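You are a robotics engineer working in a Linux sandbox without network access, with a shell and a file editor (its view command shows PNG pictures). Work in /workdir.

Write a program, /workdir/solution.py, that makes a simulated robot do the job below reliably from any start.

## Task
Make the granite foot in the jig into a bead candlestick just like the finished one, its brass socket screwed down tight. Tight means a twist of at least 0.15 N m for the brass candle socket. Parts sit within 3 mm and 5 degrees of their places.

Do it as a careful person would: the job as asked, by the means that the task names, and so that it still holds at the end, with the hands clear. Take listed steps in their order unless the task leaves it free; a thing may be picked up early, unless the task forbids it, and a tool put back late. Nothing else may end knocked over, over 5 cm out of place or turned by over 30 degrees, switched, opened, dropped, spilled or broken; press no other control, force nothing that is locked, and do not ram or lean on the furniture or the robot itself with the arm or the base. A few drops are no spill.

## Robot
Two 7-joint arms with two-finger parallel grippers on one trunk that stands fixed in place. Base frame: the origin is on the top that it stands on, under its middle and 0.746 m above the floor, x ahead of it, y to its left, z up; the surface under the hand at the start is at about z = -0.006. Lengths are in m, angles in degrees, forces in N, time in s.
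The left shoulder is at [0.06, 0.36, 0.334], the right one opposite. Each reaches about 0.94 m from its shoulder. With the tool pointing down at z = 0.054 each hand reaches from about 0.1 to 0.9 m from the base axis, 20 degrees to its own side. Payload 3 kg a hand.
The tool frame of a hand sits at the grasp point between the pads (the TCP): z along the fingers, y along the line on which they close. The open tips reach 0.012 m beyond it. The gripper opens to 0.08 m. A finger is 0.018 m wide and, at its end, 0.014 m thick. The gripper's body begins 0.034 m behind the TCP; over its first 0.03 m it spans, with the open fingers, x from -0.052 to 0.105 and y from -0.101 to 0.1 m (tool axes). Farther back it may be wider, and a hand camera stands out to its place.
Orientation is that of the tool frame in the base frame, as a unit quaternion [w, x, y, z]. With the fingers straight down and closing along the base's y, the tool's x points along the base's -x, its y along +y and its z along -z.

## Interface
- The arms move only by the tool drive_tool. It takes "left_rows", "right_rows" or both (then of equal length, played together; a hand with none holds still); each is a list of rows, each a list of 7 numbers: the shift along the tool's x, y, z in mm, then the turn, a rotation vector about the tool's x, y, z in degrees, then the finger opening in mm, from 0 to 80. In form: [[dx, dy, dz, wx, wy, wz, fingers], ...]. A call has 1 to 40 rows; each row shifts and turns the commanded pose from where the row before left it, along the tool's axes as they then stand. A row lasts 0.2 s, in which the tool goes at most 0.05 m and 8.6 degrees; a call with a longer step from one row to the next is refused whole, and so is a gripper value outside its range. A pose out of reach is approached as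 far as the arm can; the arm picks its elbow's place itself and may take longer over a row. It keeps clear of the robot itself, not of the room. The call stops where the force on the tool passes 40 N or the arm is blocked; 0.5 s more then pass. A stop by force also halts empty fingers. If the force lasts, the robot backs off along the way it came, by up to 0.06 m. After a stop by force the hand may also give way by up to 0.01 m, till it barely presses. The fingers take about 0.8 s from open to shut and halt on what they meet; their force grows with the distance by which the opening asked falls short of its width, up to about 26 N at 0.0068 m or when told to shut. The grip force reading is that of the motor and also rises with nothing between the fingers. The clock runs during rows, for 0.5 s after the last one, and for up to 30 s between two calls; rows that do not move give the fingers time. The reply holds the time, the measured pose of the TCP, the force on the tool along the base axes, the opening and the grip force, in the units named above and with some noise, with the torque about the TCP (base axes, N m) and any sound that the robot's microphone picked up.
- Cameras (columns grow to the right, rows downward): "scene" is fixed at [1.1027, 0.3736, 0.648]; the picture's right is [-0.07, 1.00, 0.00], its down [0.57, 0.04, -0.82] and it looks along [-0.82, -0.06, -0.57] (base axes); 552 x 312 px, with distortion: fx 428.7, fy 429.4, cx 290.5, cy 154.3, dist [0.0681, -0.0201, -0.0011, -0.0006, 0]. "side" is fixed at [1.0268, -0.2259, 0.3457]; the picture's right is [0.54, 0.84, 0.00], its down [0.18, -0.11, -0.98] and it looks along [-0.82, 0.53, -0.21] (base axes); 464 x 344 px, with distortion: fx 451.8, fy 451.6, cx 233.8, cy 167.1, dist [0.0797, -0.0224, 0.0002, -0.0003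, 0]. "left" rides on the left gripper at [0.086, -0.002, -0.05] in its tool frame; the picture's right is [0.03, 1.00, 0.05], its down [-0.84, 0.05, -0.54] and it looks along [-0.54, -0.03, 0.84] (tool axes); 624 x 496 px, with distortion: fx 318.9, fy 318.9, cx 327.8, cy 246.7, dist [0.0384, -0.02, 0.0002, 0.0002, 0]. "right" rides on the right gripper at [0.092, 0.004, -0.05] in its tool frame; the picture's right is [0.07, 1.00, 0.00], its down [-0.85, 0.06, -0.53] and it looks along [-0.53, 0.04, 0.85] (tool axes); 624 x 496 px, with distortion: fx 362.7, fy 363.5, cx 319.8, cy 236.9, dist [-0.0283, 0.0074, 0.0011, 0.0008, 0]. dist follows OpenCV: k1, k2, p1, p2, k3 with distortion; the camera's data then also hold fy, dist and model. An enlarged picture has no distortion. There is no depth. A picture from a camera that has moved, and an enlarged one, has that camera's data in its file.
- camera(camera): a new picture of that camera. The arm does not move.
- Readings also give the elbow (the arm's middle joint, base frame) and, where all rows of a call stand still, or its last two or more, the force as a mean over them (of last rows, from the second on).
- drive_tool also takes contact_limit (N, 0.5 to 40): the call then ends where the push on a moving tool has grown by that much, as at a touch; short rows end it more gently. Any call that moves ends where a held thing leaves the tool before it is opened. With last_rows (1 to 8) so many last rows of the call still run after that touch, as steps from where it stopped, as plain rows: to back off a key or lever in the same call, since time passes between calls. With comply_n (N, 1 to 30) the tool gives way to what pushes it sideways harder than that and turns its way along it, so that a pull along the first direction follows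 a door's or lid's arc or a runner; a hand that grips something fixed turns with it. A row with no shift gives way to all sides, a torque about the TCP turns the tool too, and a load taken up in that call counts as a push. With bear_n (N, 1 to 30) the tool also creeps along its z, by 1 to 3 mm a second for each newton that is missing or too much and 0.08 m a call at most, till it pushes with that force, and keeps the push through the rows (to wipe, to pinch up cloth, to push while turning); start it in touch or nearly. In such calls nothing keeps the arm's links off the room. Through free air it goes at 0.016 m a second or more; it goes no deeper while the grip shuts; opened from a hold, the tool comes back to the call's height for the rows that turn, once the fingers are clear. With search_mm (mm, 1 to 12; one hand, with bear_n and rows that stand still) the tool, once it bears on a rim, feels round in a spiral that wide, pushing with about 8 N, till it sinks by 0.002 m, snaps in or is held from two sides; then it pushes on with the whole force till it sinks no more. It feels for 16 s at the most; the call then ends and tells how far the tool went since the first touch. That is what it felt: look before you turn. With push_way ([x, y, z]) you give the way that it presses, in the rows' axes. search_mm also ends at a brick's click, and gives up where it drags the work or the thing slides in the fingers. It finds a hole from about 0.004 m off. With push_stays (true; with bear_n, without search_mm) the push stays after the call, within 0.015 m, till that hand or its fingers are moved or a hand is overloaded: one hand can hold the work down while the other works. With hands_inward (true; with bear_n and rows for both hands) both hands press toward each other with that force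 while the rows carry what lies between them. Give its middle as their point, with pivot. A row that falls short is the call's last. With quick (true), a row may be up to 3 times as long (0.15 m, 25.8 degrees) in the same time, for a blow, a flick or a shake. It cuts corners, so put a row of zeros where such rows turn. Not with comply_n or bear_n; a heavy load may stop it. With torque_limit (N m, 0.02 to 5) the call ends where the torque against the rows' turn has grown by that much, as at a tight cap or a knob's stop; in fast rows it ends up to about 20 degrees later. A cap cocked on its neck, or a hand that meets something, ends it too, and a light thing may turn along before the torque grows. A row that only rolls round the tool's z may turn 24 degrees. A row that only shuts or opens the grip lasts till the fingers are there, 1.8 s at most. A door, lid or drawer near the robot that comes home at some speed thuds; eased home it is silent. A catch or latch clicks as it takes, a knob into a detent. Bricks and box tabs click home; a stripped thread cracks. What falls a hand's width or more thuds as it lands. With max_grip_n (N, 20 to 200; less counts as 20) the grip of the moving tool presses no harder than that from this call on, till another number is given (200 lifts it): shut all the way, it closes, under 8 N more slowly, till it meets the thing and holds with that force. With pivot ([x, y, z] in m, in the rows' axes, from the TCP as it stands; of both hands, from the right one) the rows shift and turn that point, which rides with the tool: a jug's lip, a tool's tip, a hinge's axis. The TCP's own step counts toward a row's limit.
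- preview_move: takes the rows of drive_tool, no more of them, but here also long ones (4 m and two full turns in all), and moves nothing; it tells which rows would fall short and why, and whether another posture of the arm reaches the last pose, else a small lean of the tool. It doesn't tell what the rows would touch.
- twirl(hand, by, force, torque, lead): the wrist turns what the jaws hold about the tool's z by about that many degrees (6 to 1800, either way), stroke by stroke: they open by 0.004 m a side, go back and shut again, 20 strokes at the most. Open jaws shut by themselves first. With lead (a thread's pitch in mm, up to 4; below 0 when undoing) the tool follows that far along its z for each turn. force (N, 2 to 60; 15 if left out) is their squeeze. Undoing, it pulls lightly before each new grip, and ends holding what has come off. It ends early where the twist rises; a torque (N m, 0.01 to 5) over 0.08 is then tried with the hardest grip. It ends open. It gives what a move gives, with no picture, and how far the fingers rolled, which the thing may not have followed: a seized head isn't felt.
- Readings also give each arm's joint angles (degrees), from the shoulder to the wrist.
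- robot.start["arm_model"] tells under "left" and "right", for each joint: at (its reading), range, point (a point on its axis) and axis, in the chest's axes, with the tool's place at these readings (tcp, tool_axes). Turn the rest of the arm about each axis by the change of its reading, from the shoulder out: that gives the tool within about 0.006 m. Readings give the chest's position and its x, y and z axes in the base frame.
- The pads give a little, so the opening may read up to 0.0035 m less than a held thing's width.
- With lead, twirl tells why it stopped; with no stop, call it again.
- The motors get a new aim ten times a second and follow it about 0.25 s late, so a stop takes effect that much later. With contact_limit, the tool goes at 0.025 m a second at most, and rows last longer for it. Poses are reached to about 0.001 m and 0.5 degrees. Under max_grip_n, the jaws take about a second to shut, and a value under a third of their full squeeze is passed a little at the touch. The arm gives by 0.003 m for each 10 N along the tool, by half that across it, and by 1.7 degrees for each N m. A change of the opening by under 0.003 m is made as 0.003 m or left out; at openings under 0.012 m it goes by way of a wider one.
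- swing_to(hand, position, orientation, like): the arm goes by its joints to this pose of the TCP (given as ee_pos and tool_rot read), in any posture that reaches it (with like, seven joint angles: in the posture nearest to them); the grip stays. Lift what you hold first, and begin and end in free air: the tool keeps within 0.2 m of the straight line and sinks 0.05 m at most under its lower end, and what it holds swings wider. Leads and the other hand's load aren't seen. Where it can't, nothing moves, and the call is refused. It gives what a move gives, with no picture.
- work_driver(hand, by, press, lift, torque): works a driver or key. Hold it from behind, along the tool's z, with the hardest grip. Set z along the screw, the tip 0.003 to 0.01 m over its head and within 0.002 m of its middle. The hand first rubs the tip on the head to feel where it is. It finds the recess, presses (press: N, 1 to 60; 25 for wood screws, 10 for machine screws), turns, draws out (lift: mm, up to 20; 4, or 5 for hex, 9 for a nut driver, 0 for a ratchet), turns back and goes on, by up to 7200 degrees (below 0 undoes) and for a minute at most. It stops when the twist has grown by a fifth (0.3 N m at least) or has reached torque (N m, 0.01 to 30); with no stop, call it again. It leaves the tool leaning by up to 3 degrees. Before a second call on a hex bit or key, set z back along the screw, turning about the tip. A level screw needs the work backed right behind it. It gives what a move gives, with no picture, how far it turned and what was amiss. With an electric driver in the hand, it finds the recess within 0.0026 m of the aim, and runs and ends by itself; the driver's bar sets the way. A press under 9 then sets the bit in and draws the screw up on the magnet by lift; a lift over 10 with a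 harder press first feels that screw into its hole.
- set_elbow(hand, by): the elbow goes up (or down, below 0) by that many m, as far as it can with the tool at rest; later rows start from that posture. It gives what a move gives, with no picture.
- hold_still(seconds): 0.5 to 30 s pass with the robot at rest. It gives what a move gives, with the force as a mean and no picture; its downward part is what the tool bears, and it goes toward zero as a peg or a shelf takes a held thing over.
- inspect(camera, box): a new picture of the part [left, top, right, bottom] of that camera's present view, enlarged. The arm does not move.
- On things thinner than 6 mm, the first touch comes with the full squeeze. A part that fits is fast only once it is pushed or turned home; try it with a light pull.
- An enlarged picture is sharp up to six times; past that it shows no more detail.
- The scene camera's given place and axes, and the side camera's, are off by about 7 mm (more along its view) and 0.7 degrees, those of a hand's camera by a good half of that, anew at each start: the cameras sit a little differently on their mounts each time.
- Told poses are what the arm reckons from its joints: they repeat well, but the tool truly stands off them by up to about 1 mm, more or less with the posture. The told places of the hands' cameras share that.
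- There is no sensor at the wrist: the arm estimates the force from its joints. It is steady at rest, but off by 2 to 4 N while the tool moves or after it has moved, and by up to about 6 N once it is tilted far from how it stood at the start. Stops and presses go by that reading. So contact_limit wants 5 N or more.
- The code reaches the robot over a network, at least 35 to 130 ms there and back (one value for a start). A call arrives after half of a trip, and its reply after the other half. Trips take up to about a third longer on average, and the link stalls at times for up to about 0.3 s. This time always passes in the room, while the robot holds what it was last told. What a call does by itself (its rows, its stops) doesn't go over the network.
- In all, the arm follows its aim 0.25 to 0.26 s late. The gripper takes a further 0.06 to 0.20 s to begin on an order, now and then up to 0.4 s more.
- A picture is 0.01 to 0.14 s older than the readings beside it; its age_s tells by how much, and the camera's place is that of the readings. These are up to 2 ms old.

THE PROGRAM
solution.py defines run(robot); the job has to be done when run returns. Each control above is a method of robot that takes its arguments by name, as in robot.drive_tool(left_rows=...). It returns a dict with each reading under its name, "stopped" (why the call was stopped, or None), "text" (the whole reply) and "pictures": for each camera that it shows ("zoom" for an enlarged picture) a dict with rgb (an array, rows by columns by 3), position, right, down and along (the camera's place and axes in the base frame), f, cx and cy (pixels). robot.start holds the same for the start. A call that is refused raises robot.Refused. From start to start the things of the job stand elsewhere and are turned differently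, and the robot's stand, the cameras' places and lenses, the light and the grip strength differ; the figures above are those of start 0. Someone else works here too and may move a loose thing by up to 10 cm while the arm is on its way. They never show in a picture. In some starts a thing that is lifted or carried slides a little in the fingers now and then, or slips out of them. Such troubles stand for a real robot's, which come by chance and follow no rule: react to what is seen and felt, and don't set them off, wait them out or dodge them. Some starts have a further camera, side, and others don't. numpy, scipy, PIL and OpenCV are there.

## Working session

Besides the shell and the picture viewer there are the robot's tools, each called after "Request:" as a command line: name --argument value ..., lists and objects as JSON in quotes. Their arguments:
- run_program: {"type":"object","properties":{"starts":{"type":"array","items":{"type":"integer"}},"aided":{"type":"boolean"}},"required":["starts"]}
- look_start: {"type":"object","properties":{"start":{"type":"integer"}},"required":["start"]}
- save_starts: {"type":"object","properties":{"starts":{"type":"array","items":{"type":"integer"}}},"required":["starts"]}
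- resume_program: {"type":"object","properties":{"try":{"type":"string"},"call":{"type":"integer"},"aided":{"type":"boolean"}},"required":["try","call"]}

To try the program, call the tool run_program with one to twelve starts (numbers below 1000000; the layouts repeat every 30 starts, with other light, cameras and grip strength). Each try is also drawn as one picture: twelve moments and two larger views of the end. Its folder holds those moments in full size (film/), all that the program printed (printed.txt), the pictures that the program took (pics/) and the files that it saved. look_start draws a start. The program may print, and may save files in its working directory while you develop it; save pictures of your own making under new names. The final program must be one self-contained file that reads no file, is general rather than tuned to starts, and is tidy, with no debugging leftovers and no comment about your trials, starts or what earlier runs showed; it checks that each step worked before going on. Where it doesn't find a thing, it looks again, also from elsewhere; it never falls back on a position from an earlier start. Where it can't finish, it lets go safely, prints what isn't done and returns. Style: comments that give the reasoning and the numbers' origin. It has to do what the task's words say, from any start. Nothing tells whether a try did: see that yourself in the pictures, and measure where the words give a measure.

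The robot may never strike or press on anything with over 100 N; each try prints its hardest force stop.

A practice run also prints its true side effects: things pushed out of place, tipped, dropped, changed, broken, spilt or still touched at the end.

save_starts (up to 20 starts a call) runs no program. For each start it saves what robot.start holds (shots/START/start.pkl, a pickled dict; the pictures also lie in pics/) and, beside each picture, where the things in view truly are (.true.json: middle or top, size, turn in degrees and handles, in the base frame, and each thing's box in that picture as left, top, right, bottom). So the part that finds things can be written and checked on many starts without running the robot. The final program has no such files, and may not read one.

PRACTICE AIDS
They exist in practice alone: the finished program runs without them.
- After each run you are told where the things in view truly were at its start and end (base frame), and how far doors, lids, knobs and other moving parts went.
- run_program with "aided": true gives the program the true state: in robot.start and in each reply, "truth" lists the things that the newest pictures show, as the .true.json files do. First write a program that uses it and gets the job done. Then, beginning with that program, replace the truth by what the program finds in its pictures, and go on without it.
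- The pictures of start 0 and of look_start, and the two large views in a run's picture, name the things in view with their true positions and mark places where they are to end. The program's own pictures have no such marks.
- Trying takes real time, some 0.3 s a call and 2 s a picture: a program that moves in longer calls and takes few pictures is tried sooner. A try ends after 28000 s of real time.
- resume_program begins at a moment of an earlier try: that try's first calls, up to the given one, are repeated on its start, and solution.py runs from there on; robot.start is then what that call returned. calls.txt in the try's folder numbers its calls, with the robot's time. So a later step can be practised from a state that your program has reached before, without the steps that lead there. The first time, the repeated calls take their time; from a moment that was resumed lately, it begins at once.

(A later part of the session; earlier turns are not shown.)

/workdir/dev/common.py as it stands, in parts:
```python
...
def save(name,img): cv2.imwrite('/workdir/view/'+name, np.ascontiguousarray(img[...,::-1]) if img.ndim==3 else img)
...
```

Request:
run_program --starts '[234,235,236,237,238,239,240,241,242,243,244,245]'

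```text
start 234: the program ran to its end; ended at 910 s after 446 calls; force stops 0; side effects: none; picture: runs/070_start234/film.png
truly, at the start (base frame, m): teal clay bead middle [0.342, -0.072, 0.006], turned -115.0 degrees; cream clay bead middle [0.36, 0.12, 0.003], turned 43.0 degrees; red clay bead middle [0.251, -0.205, 0.008], turned -109.0 degrees; yellow clay bead middle [0.252, 0.07, 0.004], turned -24.0 degrees; blue clay bead middle [0.212, 0.139, 0.004], turned -56.0 degrees; enamel drip pan middle [0.418, 0.013, -0.001], turned -16.0 degrees; brass candle socket middle [0.335, -0.156, 0.008], turned -93.0 degrees; sample sign middle [0.447, 0.219, 0.014], turned -47.0 degrees; finished candlestick middle [0.463, -0.088, 0.081], turned -91.0 degrees; letter o block middle [0.304, -0.618, 0.012], turned 90.0 degrees; letter y block middle [0.209, -0.605, 0.005], turned -93.0 degrees; granite foot middle [0.216, -0.049, 0.081], turned -93.0 degrees; letter d block middle [0.396, -0.694, 0.006], turned -88.0 degrees
truly, at the end (base frame, m): teal clay bead middle [0.216, -0.05, 0.042], turned -150.0 degrees; cream clay bead middle [0.216, -0.049, 0.065], turned 36.0 degrees; red clay bead middle [0.215, -0.049, 0.089], turned -115.0 degrees; yellow clay bead middle [0.215, -0.05, 0.115], turned -6.0 degrees; blue clay bead middle [0.215, -0.05, 0.137], turned -68.0 degrees; enamel drip pan middle [0.215, -0.05, 0.154], turned -19.0 degrees; brass candle socket middle [0.216, -0.049, 0.17], turned -167.0 degrees
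Setback: the hand touched something on its way down to the teal part.
Setback: the hand touched something on its way down to the teal part.
Setback: the socket part stopped 0.2 mm past the rod's tip.
The candlestick is built and its socket is tight.

start 235: the program ran to its end; ended at 879 s after 433 calls; force stops 0; side effects: none; picture: runs/070_start235/film.png
truly, at the start (base frame, m): teal clay bead middle [0.345, -0.012, 0.01], turned -130.0 degrees; cream clay bead middle [0.075, -0.202, 0.007], turned 3.0 degrees; red clay bead middle [0.272, 0.184, 0.012], turned 179.0 degrees; yellow clay bead middle [0.054, -0.064, 0.008], turned 119.0 degrees; blue clay bead middle [0.286, 0.114, 0.008], turned -159.0 degrees; enamel drip pan middle [0.269, -0.195, 0.002], turned -71.0 degrees; brass candle socket middle [0.164, -0.243, 0.012], turned 137.0 degrees; letter y block middle [0.564, 0.363, 0.007], turned 59.0 degrees; letter e block middle [0.628, 0.324, 0.007], turned 52.0 degrees; letter o block middle [0.523, 0.43, 0.007], turned 50.0 degrees; letter d block middle [0.704, 0.321, 0.008], turned 88.0 degrees; letter h block middle [0.63, 0.434, 0.007], turned 56.0 degrees; letter s block middle [0.571, 0.479, 0.009], turned 44.0 degrees; letter a block middle [0.687, 0.472, 0.008], turned 55.0 degrees; letter d block middle [0.531, 0.555, 0.008], turned 58.0 degrees; letter d block middle [0.62, 0.55, 0.008], turned -102.0 degrees
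truly, at the end (base frame, m): teal clay bead middle [0.201, -0.034, 0.047], turned -106.0 degrees; cream clay bead middle [0.201, -0.033, 0.072], turned 1.0 degrees; red clay bead middle [0.201, -0.033, 0.098], turned 169.0 degrees; yellow clay bead middle [0.2, -0.034, 0.125], turned 97.0 degrees; blue clay bead middle [0.2, -0.034, 0.149], turned -179.0 degrees; enamel drip pan middle [0.201, -0.034, 0.166], turned -100.0 degrees; brass candle socket middle [0.201, -0.034, 0.183], turned -175.0 degrees
Setback: the red part is no longer where it was seen.
The candlestick is built and its socket is tight.

start 236: the program ran to its end; ended at 793 s after 392 calls; force stops 0; side effects: none; picture: runs/070_start236/film.png
truly, at the start (base frame, m): teal clay bead middle [0.126, -0.032, 0.003], turned -39.0 degrees; cream clay bead middle [0.343, -0.124, 0.0], turned -27.0 degrees; red clay bead middle [0.362, -0.196, 0.004], turned 113.0 degrees; yellow clay bead middle [0.3, 0.16, 0.001], turned 142.0 degrees; blue clay bead middle [0.339, 0.117, 0.001], turned 145.0 degrees; enamel drip pan middle [0.086, 0.107, -0.005], turned -152.0 degrees; brass candle socket middle [0.156, -0.117, 0.004], turned 60.0 degrees; sample sign middle [0.544, 0.224, 0.009], turned -45.0 degrees; finished candlestick middle [0.428, -0.009, 0.081], turned -97.0 degrees; green clay bead middle [0.249, 0.135, 0.004], turned -45.0 degrees; letter o block middle [0.375, -0.571, 0.001], turned -82.0 degrees; granite foot middle [0.281, -0.007, 0.076], turned -91.0 degrees; letter d block middle [0.473, -0.633, 0.002], turned -76.0 degrees; letter y block middle [0.299, -0.562, 0.001], turned -91.0 degrees
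truly, at the end (base frame, m): teal clay bead middle [0.281, -0.006, 0.038], turned 23.0 degrees; cream clay bead middle [0.28, -0.006, 0.06], turned 24.0 degrees; red clay bead middle [0.281, -0.006, 0.084], turned 17.0 degrees; yellow clay bead middle [0.281, -0.006, 0.11], turned 153.0 degrees; blue clay bead middle [0.281, -0.007, 0.131], turned -167.0 degrees; enamel drip pan middle [0.281, -0.007, 0.148], turned -122.0 degrees; brass candle socket middle [0.281, -0.007, 0.164], turned 45.0 degrees
The candlestick is built and its socket is tight.

start 237: the program ran to its end; ended at 934 s after 431 calls; force stops 0; side effects: none; picture: runs/070_start237/film.png
truly, at the start (base frame, m): teal clay bead middle [0.448, -0.07, 0.012], turned -125.0 degrees; cream clay bead middle [0.106, -0.232, 0.009], turned -37.0 degrees; red clay bead middle [0.242, -0.252, 0.014], turned 179.0 degrees; yellow clay bead middle [0.19, -0.268, 0.01], turned -19.0 degrees; blue clay bead middle [0.557, -0.192, 0.01], turned 153.0 degrees; enamel drip pan middle [0.466, -0.374, 0.005], turned -162.0 degrees; brass candle socket middle [0.26, -0.105, 0.014], turned -28.0 degrees; sample sign middle [0.449, -0.522, 0.018], turned 113.0 degrees; green clay bead middle [0.484, -0.284, 0.014], turned 162.0 degrees; finished candlestick middle [0.251, -0.433, 0.098], turned 161.0 degrees; purple clay bead middle [0.629, -0.304, 0.012], turned 113.0 degrees; granite foot middle [0.358, -0.179, 0.083], turned 142.0 degrees; swift leaflet middle [0.692, -0.796, 0.126], turned 57.0 degrees
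truly, at the end (base frame, m): teal clay bead middle [0.358, -0.18, 0.046], turned -157.0 degrees; cream clay bead middle [0.358, -0.179, 0.068], turned -19.0 degrees; red clay bead middle [0.358, -0.179, 0.091], turned -148.0 degrees; yellow clay bead middle [0.359, -0.179, 0.115], turned -12.0 degrees; blue clay bead middle [0.359, -0.179, 0.137], turned 104.0 degrees; enamel drip pan middle [0.359, -0.179, 0.152], turned -165.0 degrees; brass candle socket middle [0.358, -0.179, 0.168], turned 51.0 degrees
Setback: the teal part is no longer where it was seen.
The candlestick is built and its socket is tight.

start 238: the program ran to its end; ended at 709 s after 367 calls; force stops 0; side effects: none; picture: runs/070_start238/film.png
truly, at the start (base frame, m): teal clay bead middle [0.662, -0.22, 0.003], turned -86.0 degrees; cream clay bead middle [0.23, -0.224, 0.0], turned 73.0 degrees; red clay bead middle [0.451, -0.103, 0.005], turned -113.0 degrees; yellow clay bead middle [0.344, -0.167, 0.001], turned -78.0 degrees; blue clay bead middle [0.279, -0.322, 0.001], turned 32.0 degrees; enamel drip pan middle [0.502, -0.42, -0.004], turned -151.0 degrees; brass candle socket middle [0.574, -0.064, 0.004], turned -148.0 degrees; green clay bead middle [0.583, -0.33, 0.005], turned 172.0 degrees; purple clay bead middle [0.639, -0.395, 0.003], turned 104.0 degrees; granite foot middle [0.424, -0.243, 0.075], turned 140.0 degrees; finished candlestick middle [0.232, -0.439, 0.09], turned 151.0 degrees; sample sign middle [0.457, -0.624, 0.008], turned 139.0 degrees
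truly, at the end (base frame, m): teal clay bead middle [0.424, -0.243, 0.037], turned -13.0 degrees; cream clay bead middle [0.424, -0.244, 0.059], turned 89.0 degrees; red clay bead middle [0.424, -0.244, 0.083], turned -139.0 degrees; yellow clay bead middle [0.424, -0.243, 0.108], turned -174.0 degrees; blue clay bead middle [0.424, -0.244, 0.129], turned 55.0 degrees; enamel drip pan middle [0.424, -0.243, 0.145], turned -123.0 degrees; brass candle socket middle [0.424, -0.244, 0.161], turned -127.0 degrees
The candlestick is built and its socket is tight.

start 239: the program ran to its end; ended at 793 s after 395 calls; force stops 0; side effects: none; picture: runs/070_start239/film.png
truly, at the start (base frame, m): teal clay bead middle [0.438, 0.063, 0.005], turned -47.0 degrees; cream clay bead middle [0.124, -0.002, 0.003], turned 90.0 degrees; red clay bead middle [0.154, 0.221, 0.007], turned 134.0 degrees; yellow clay bead middle [0.286, 0.191, 0.003], turned 72.0 degrees; blue clay bead middle [0.404, 0.023, 0.003], turned 75.0 degrees; enamel drip pan middle [0.338, -0.157, -0.002], turned 19.0 degrees; brass candle socket middle [0.143, -0.129, 0.007], turned 169.0 degrees; letter y block middle [0.673, 0.393, 0.004], turned 62.0 degrees; letter o block middle [0.593, 0.479, 0.005], turned 47.0 degrees; letter e block middle [0.752, 0.352, 0.004], turned 31.0 degrees; letter h block middle [0.695, 0.47, 0.004], turned 37.0 degrees; letter s block middle [0.639, 0.544, 0.008], turned -137.0 degrees; letter d block middle [0.788, 0.417, 0.004], turned 34.0 degrees; granite foot middle [0.251, 0.031, 0.077], turned 42.0 degrees
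truly, at the end (base frame, m): teal clay bead middle [0.25, 0.031, 0.039], turned -117.0 degrees; cream clay bead middle [0.25, 0.031, 0.061], turned 111.0 degrees; red clay bead middle [0.25, 0.031, 0.085], turned 170.0 degrees; yellow clay bead middle [0.25, 0.031, 0.11], turned 52.0 degrees; blue clay bead middle [0.25, 0.031, 0.131], turned 131.0 degrees; enamel drip pan middle [0.25, 0.031, 0.147], turned 27.0 degrees; brass candle socket middle [0.251, 0.031, 0.162], turned -149.0 degrees
The candlestick is built and its socket is tight.

start 240: the program ran to its end; ended at 934 s after 485 calls; force stops 0; side effects: none; picture: runs/070_start240/film.png
truly, at the start (base frame, m): teal clay bead middle [0.192, 0.188, 0.008], turned 170.0 degrees; cream clay bead middle [0.317, 0.585, 0.004], turned 0.0 degrees; red clay bead middle [0.42, 0.464, 0.009], turned 79.0 degrees; yellow clay bead middle [0.409, 0.684, 0.006], turned 34.0 degrees; blue clay bead middle [0.455, 0.231, 0.006], turned 123.0 degrees; enamel drip pan middle [0.39, 0.615, 0.0], turned 54.0 degrees; brass candle socket middle [0.376, 0.386, 0.009], turned 82.0 degrees; finished candlestick middle [0.55, 0.485, 0.085], turned -102.0 degrees; granite foot middle [0.29, 0.421, 0.082], turned -91.0 degrees; sample sign middle [0.559, 0.644, 0.015], turned -76.0 degrees; letter d block middle [0.475, -0.205, 0.006], turned -100.0 degrees; letter o block middle [0.383, -0.135, 0.006], turned -86.0 degrees; green clay bead middle [0.22, 0.556, 0.009], turned -110.0 degrees
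truly, at the end (base frame, m): teal clay bead middle [0.291, 0.421, 0.043], turned -174.0 degrees; cream clay bead middle [0.291, 0.422, 0.066], turned -68.0 degrees; red clay bead middle [0.291, 0.421, 0.09], turned -16.0 degrees; yellow clay bead middle [0.291, 0.421, 0.116], turned 15.0 degrees; blue clay bead middle [0.291, 0.421, 0.138], turned -105.0 degrees; enamel drip pan middle [0.291, 0.421, 0.155], turned 34.0 degrees; brass candle socket middle [0.29, 0.421, 0.171], turned 42.0 degrees
Setback: the blue part is no longer where it was seen.
The candlestick is built and its socket is tight.

start 241: the program ran to its end; ended at 1030 s after 509 calls; force stops 0; side effects: none; picture: runs/070_start241/film.png
truly, at the start (base frame, m): teal clay bead middle [0.391, 0.459, 0.007], turned -63.0 degrees; cream clay bead middle [0.493, 0.277, 0.004], turned 41.0 degrees; red clay bead middle [0.372, 0.29, 0.008], turned 174.0 degrees; yellow clay bead middle [0.342, 0.749, 0.005], turned -111.0 degrees; blue clay bead middle [0.299, 0.208, 0.005], turned 7.0 degrees; enamel drip pan middle [0.426, 0.592, 0.0], turned -23.0 degrees; brass candle socket middle [0.197, 0.288, 0.008], turned -73.0 degrees; finished candlestick middle [0.585, 0.478, 0.081], turned -68.0 degrees; sample sign middle [0.515, 0.658, 0.014], turned -128.0 degrees; granite foot middle [0.268, 0.405, 0.078], turned -92.0 degrees; green clay bead middle [0.175, 0.549, 0.008], turned -52.0 degrees; purple clay bead middle [0.227, 0.714, 0.007], turned -80.0 degrees; letter o block middle [0.403, -0.139, 0.016], turned -78.0 degrees
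truly, at the end (base frame, m): teal clay bead middle [0.268, 0.405, 0.04], turned -100.0 degrees; cream clay bead middle [0.268, 0.405, 0.062], turned 108.0 degrees; red clay bead middle [0.268, 0.405, 0.086], turned -159.0 degrees; yellow clay bead middle [0.268, 0.405, 0.11], turned -48.0 degrees; blue clay bead middle [0.268, 0.405, 0.132], turned 57.0 degrees; enamel drip pan middle [0.268, 0.405, 0.147], turned 74.0 degrees; brass candle socket middle [0.268, 0.405, 0.163], turned -143.0 degrees
Setback: the yellow part is no longer where it was seen.
The candlestick is built and its socket is tight.

start 242: the program ran to its end; ended at 825 s after 402 calls; force stops 0; side effects: none; picture: runs/070_start242/film.png
truly, at the start (base frame, m): teal clay bead middle [0.12, -0.167, 0.013], turned 72.0 degrees; cream clay bead middle [0.111, 0.001, 0.01], turned -92.0 degrees; red clay bead middle [0.123, -0.056, 0.015], turned 139.0 degrees; yellow clay bead middle [0.327, -0.139, 0.011], turned 143.0 degrees; blue clay bead middle [0.155, 0.147, 0.011], turned -7.0 degrees; enamel drip pan middle [0.378, 0.129, 0.005], turned 158.0 degrees; brass candle socket middle [0.209, -0.098, 0.015], turned 51.0 degrees; green clay bead middle [0.411, -0.01, 0.015], turned 139.0 degrees; swift leaflet middle [0.505, -0.595, 0.122], turned 50.0 degrees; purple clay bead middle [0.423, -0.12, 0.013], turned -165.0 degrees; sample sign middle [0.224, -0.366, 0.019], turned 132.0 degrees; granite foot middle [0.219, 0.027, 0.091], turned 138.0 degrees
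truly, at the end (base frame, m): teal clay bead middle [0.219, 0.027, 0.05], turned 14.0 degrees; cream clay bead middle [0.219, 0.027, 0.074], turned -143.0 degrees; red clay bead middle [0.218, 0.027, 0.099], turned 142.0 degrees; yellow clay bead middle [0.219, 0.027, 0.126], turned 126.0 degrees; blue clay bead middle [0.219, 0.027, 0.149], turned -83.0 degrees; enamel drip pan middle [0.219, 0.026, 0.166], turned 131.0 degrees; brass candle socket middle [0.219, 0.027, 0.183], turned 79.0 degrees
The candlestick is built and its socket is tight.

start 243: the program ran to its end; ended at 819 s after 412 calls; force stops 0; side effects: none; picture: runs/070_start243/film.png
truly, at the start (base frame, m): teal clay bead middle [0.232, -0.205, 0.008], turned -136.0 degrees; cream clay bead middle [0.375, -0.387, 0.005], turned -88.0 degrees; red clay bead middle [0.164, -0.233, 0.01], turned 174.0 degrees; yellow clay bead middle [0.189, -0.087, 0.006], turned -2.0 degrees; blue clay bead middle [0.29, -0.394, 0.006], turned 116.0 degrees; enamel drip pan middle [0.493, -0.236, 0.001], turned 29.0 degrees; brass candle socket middle [0.375, -0.18, 0.01], turned 132.0 degrees; finished candlestick middle [0.389, -0.535, 0.083], turned 161.0 degrees; sample sign middle [0.281, -0.57, 0.014], turned 117.0 degrees; purple clay bead middle [0.546, -0.484, 0.008], turned 106.0 degrees; green clay bead middle [0.463, -0.306, 0.01], turned 86.0 degrees; granite foot middle [0.325, -0.268, 0.081], turned 136.0 degrees
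truly, at the end (base frame, m): teal clay bead middle [0.325, -0.269, 0.043], turned 163.0 degrees; cream clay bead middle [0.325, -0.269, 0.065], turned -83.0 degrees; red clay bead middle [0.325, -0.268, 0.089], turned 133.0 degrees; yellow clay bead middle [0.325, -0.269, 0.114], turned -44.0 degrees; blue clay bead middle [0.325, -0.269, 0.136], turned 93.0 degrees; enamel drip pan middle [0.325, -0.269, 0.152], turned -2.0 degrees; brass candle socket middle [0.325, -0.269, 0.168], turned -115.0 degrees
The candlestick is built and its socket is tight.

start 244: the program ran to its end; ended at 1000 s after 513 calls; force stops 0; side effects: none; picture: runs/070_start244/film.png
truly, at the start (base frame, m): teal clay bead middle [0.193, -0.091, 0.004], turned 70.0 degrees; cream clay bead middle [0.047, -0.078, 0.002], turned 180.0 degrees; red clay bead middle [0.243, -0.054, 0.006], turned 99.0 degrees; yellow clay bead middle [0.222, 0.048, 0.003], turned -118.0 degrees; blue clay bead middle [0.068, 0.199, 0.002], turned -21.0 degrees; enamel drip pan middle [-0.076, -0.122, -0.003], turned 123.0 degrees; brass candle socket middle [0.06, 0.075, 0.006], turned 72.0 degrees; letter y block middle [0.525, 0.399, 0.003], turned 44.0 degrees; letter e block middle [0.578, 0.346, 0.003], turned 51.0 degrees; letter h block middle [0.575, 0.447, 0.003], turned 39.0 degrees; letter s block middle [0.522, 0.501, 0.007], turned -137.0 degrees; letter d block middle [0.67, 0.361, 0.004], turned 33.0 degrees; letter o block middle [0.468, 0.465, 0.003], turned 45.0 degrees; letter a block middle [0.645, 0.502, 0.004], turned 40.0 degrees; letter d block middle [0.581, 0.579, 0.004], turned -110.0 degrees; letter d block middle [0.451, 0.59, 0.004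], turned 39.0 degrees
truly, at the end (base frame, m): teal clay bead middle [0.147, -0.009, 0.039], turned 63.0 degrees; cream clay bead middle [0.147, -0.009, 0.062], turned 172.0 degrees; red clay bead middle [0.147, -0.009, 0.086], turned 86.0 degrees; yellow clay bead middle [0.147, -0.009, 0.111], turned -153.0 degrees; blue clay bead middle [0.148, -0.009, 0.133], turned -36.0 degrees; enamel drip pan middle [0.147, -0.009, 0.149], turned 119.0 degrees; brass candle socket middle [0.148, -0.008, 0.165], turned 45.0 degrees
Setback: the blue part stopped -0.4 mm past the rod's tip.
Setback: the blue part stopped 0.0 mm past the rod's tip.
Setback: the blue part stopped 13.7 mm past the rod's tip.
Setback: the blue part stopped -0.2 mm past the rod's tip.
Setback: the blue part stopped 1.6 mm past the rod's tip.
The candlestick is built and its socket is tight.

start 245: the program ran to its end; ended at 835 s after 422 calls; force stops 0; side effects: none; picture: runs/070_start245/film.png
truly, at the start (base frame, m): teal clay bead middle [0.339, -0.428, 0.006], turned 91.0 degrees; cream clay bead middle [0.318, -0.337, 0.003], turned 48.0 degrees; red clay bead middle [0.604, -0.156, 0.008], turned 114.0 degrees; yellow clay bead middle [0.234, -0.289, 0.004], turned 27.0 degrees; blue clay bead middle [0.221, -0.191, 0.004], turned -14.0 degrees; enamel drip pan middle [0.432, -0.056, -0.001], turned 94.0 degrees; brass candle socket middle [0.266, -0.174, 0.007], turned 141.0 degrees; finished candlestick middle [0.492, -0.491, 0.083], turned 180.0 degrees; sample sign middle [0.399, -0.536, 0.011], turned 126.0 degrees; green clay bead middle [0.549, -0.318, 0.008], turned 148.0 degrees; purple clay bead middle [0.655, -0.391, 0.006], turned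 125.0 degrees; granite foot middle [0.401, -0.248, 0.08], turned 142.0 degrees
truly, at the end (base frame, m): teal clay bead middle [0.401, -0.248, 0.041], turned 54.0 degrees; cream clay bead middle [0.401, -0.248, 0.064], turned 132.0 degrees; red clay bead middle [0.401, -0.247, 0.088], turned 35.0 degrees; yellow clay bead middle [0.401, -0.247, 0.113], turned 48.0 degrees; blue clay bead middle [0.401, -0.247, 0.135], turned -59.0 degrees; enamel drip pan middle [0.401, -0.247, 0.151], turned 167.0 degrees; brass candle socket middle [0.401, -0.248, 0.167], turned -165.0 degrees
The candlestick is built and its socket is tight.
```

```bash
cd /workdir && cp solution.py /tmp/clean_070.py && python - <<'E'
from PIL import Image, ImageDraw
import glob,os
def sheet(items,out,n,W=310,H=246):
    im=Image.new('RGB',(W*n,H*((len(items)+n-1)//n)))
    for k,(f,t,rot) in enumerate(items):
        p=Image.open(f).convert('RGB').rotate(rot); p.thumbnail((W,H)); ImageDraw.Draw(p).text((4,4),t,fill=(0,255,0)); im.paste(p,((k%n)*W,(k//n)*H))
    im.save(out)
Z=lambda s:sorted(glob.glob(f'runs/070_start{s}/pics/*_zoom.png'))
sheet([(Z(s)[i],str(s),180) for i in (-3,-1) for s in range(234,246)],'/tmp/end.png',6,260,206)
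for s in (234,244):
    c=[l.split() for l in open(f'runs/070_start{s}/calls.txt') if l.split()[-1]=='inspect']
    print(s,len(c),len(Z(s)))
sheet([(f,'234 '+os.path.basename(f)[:3],0) for f in Z(234)[62:86]],'/tmp/a.png',8,200,160)
sheet([(f,'244 '+os.path.basename(f)[:3],0) for f in Z(244)[-59:-27]],'/tmp/b.png',8,200,160)
E
```

```text
234 164 164
244 171 171
```

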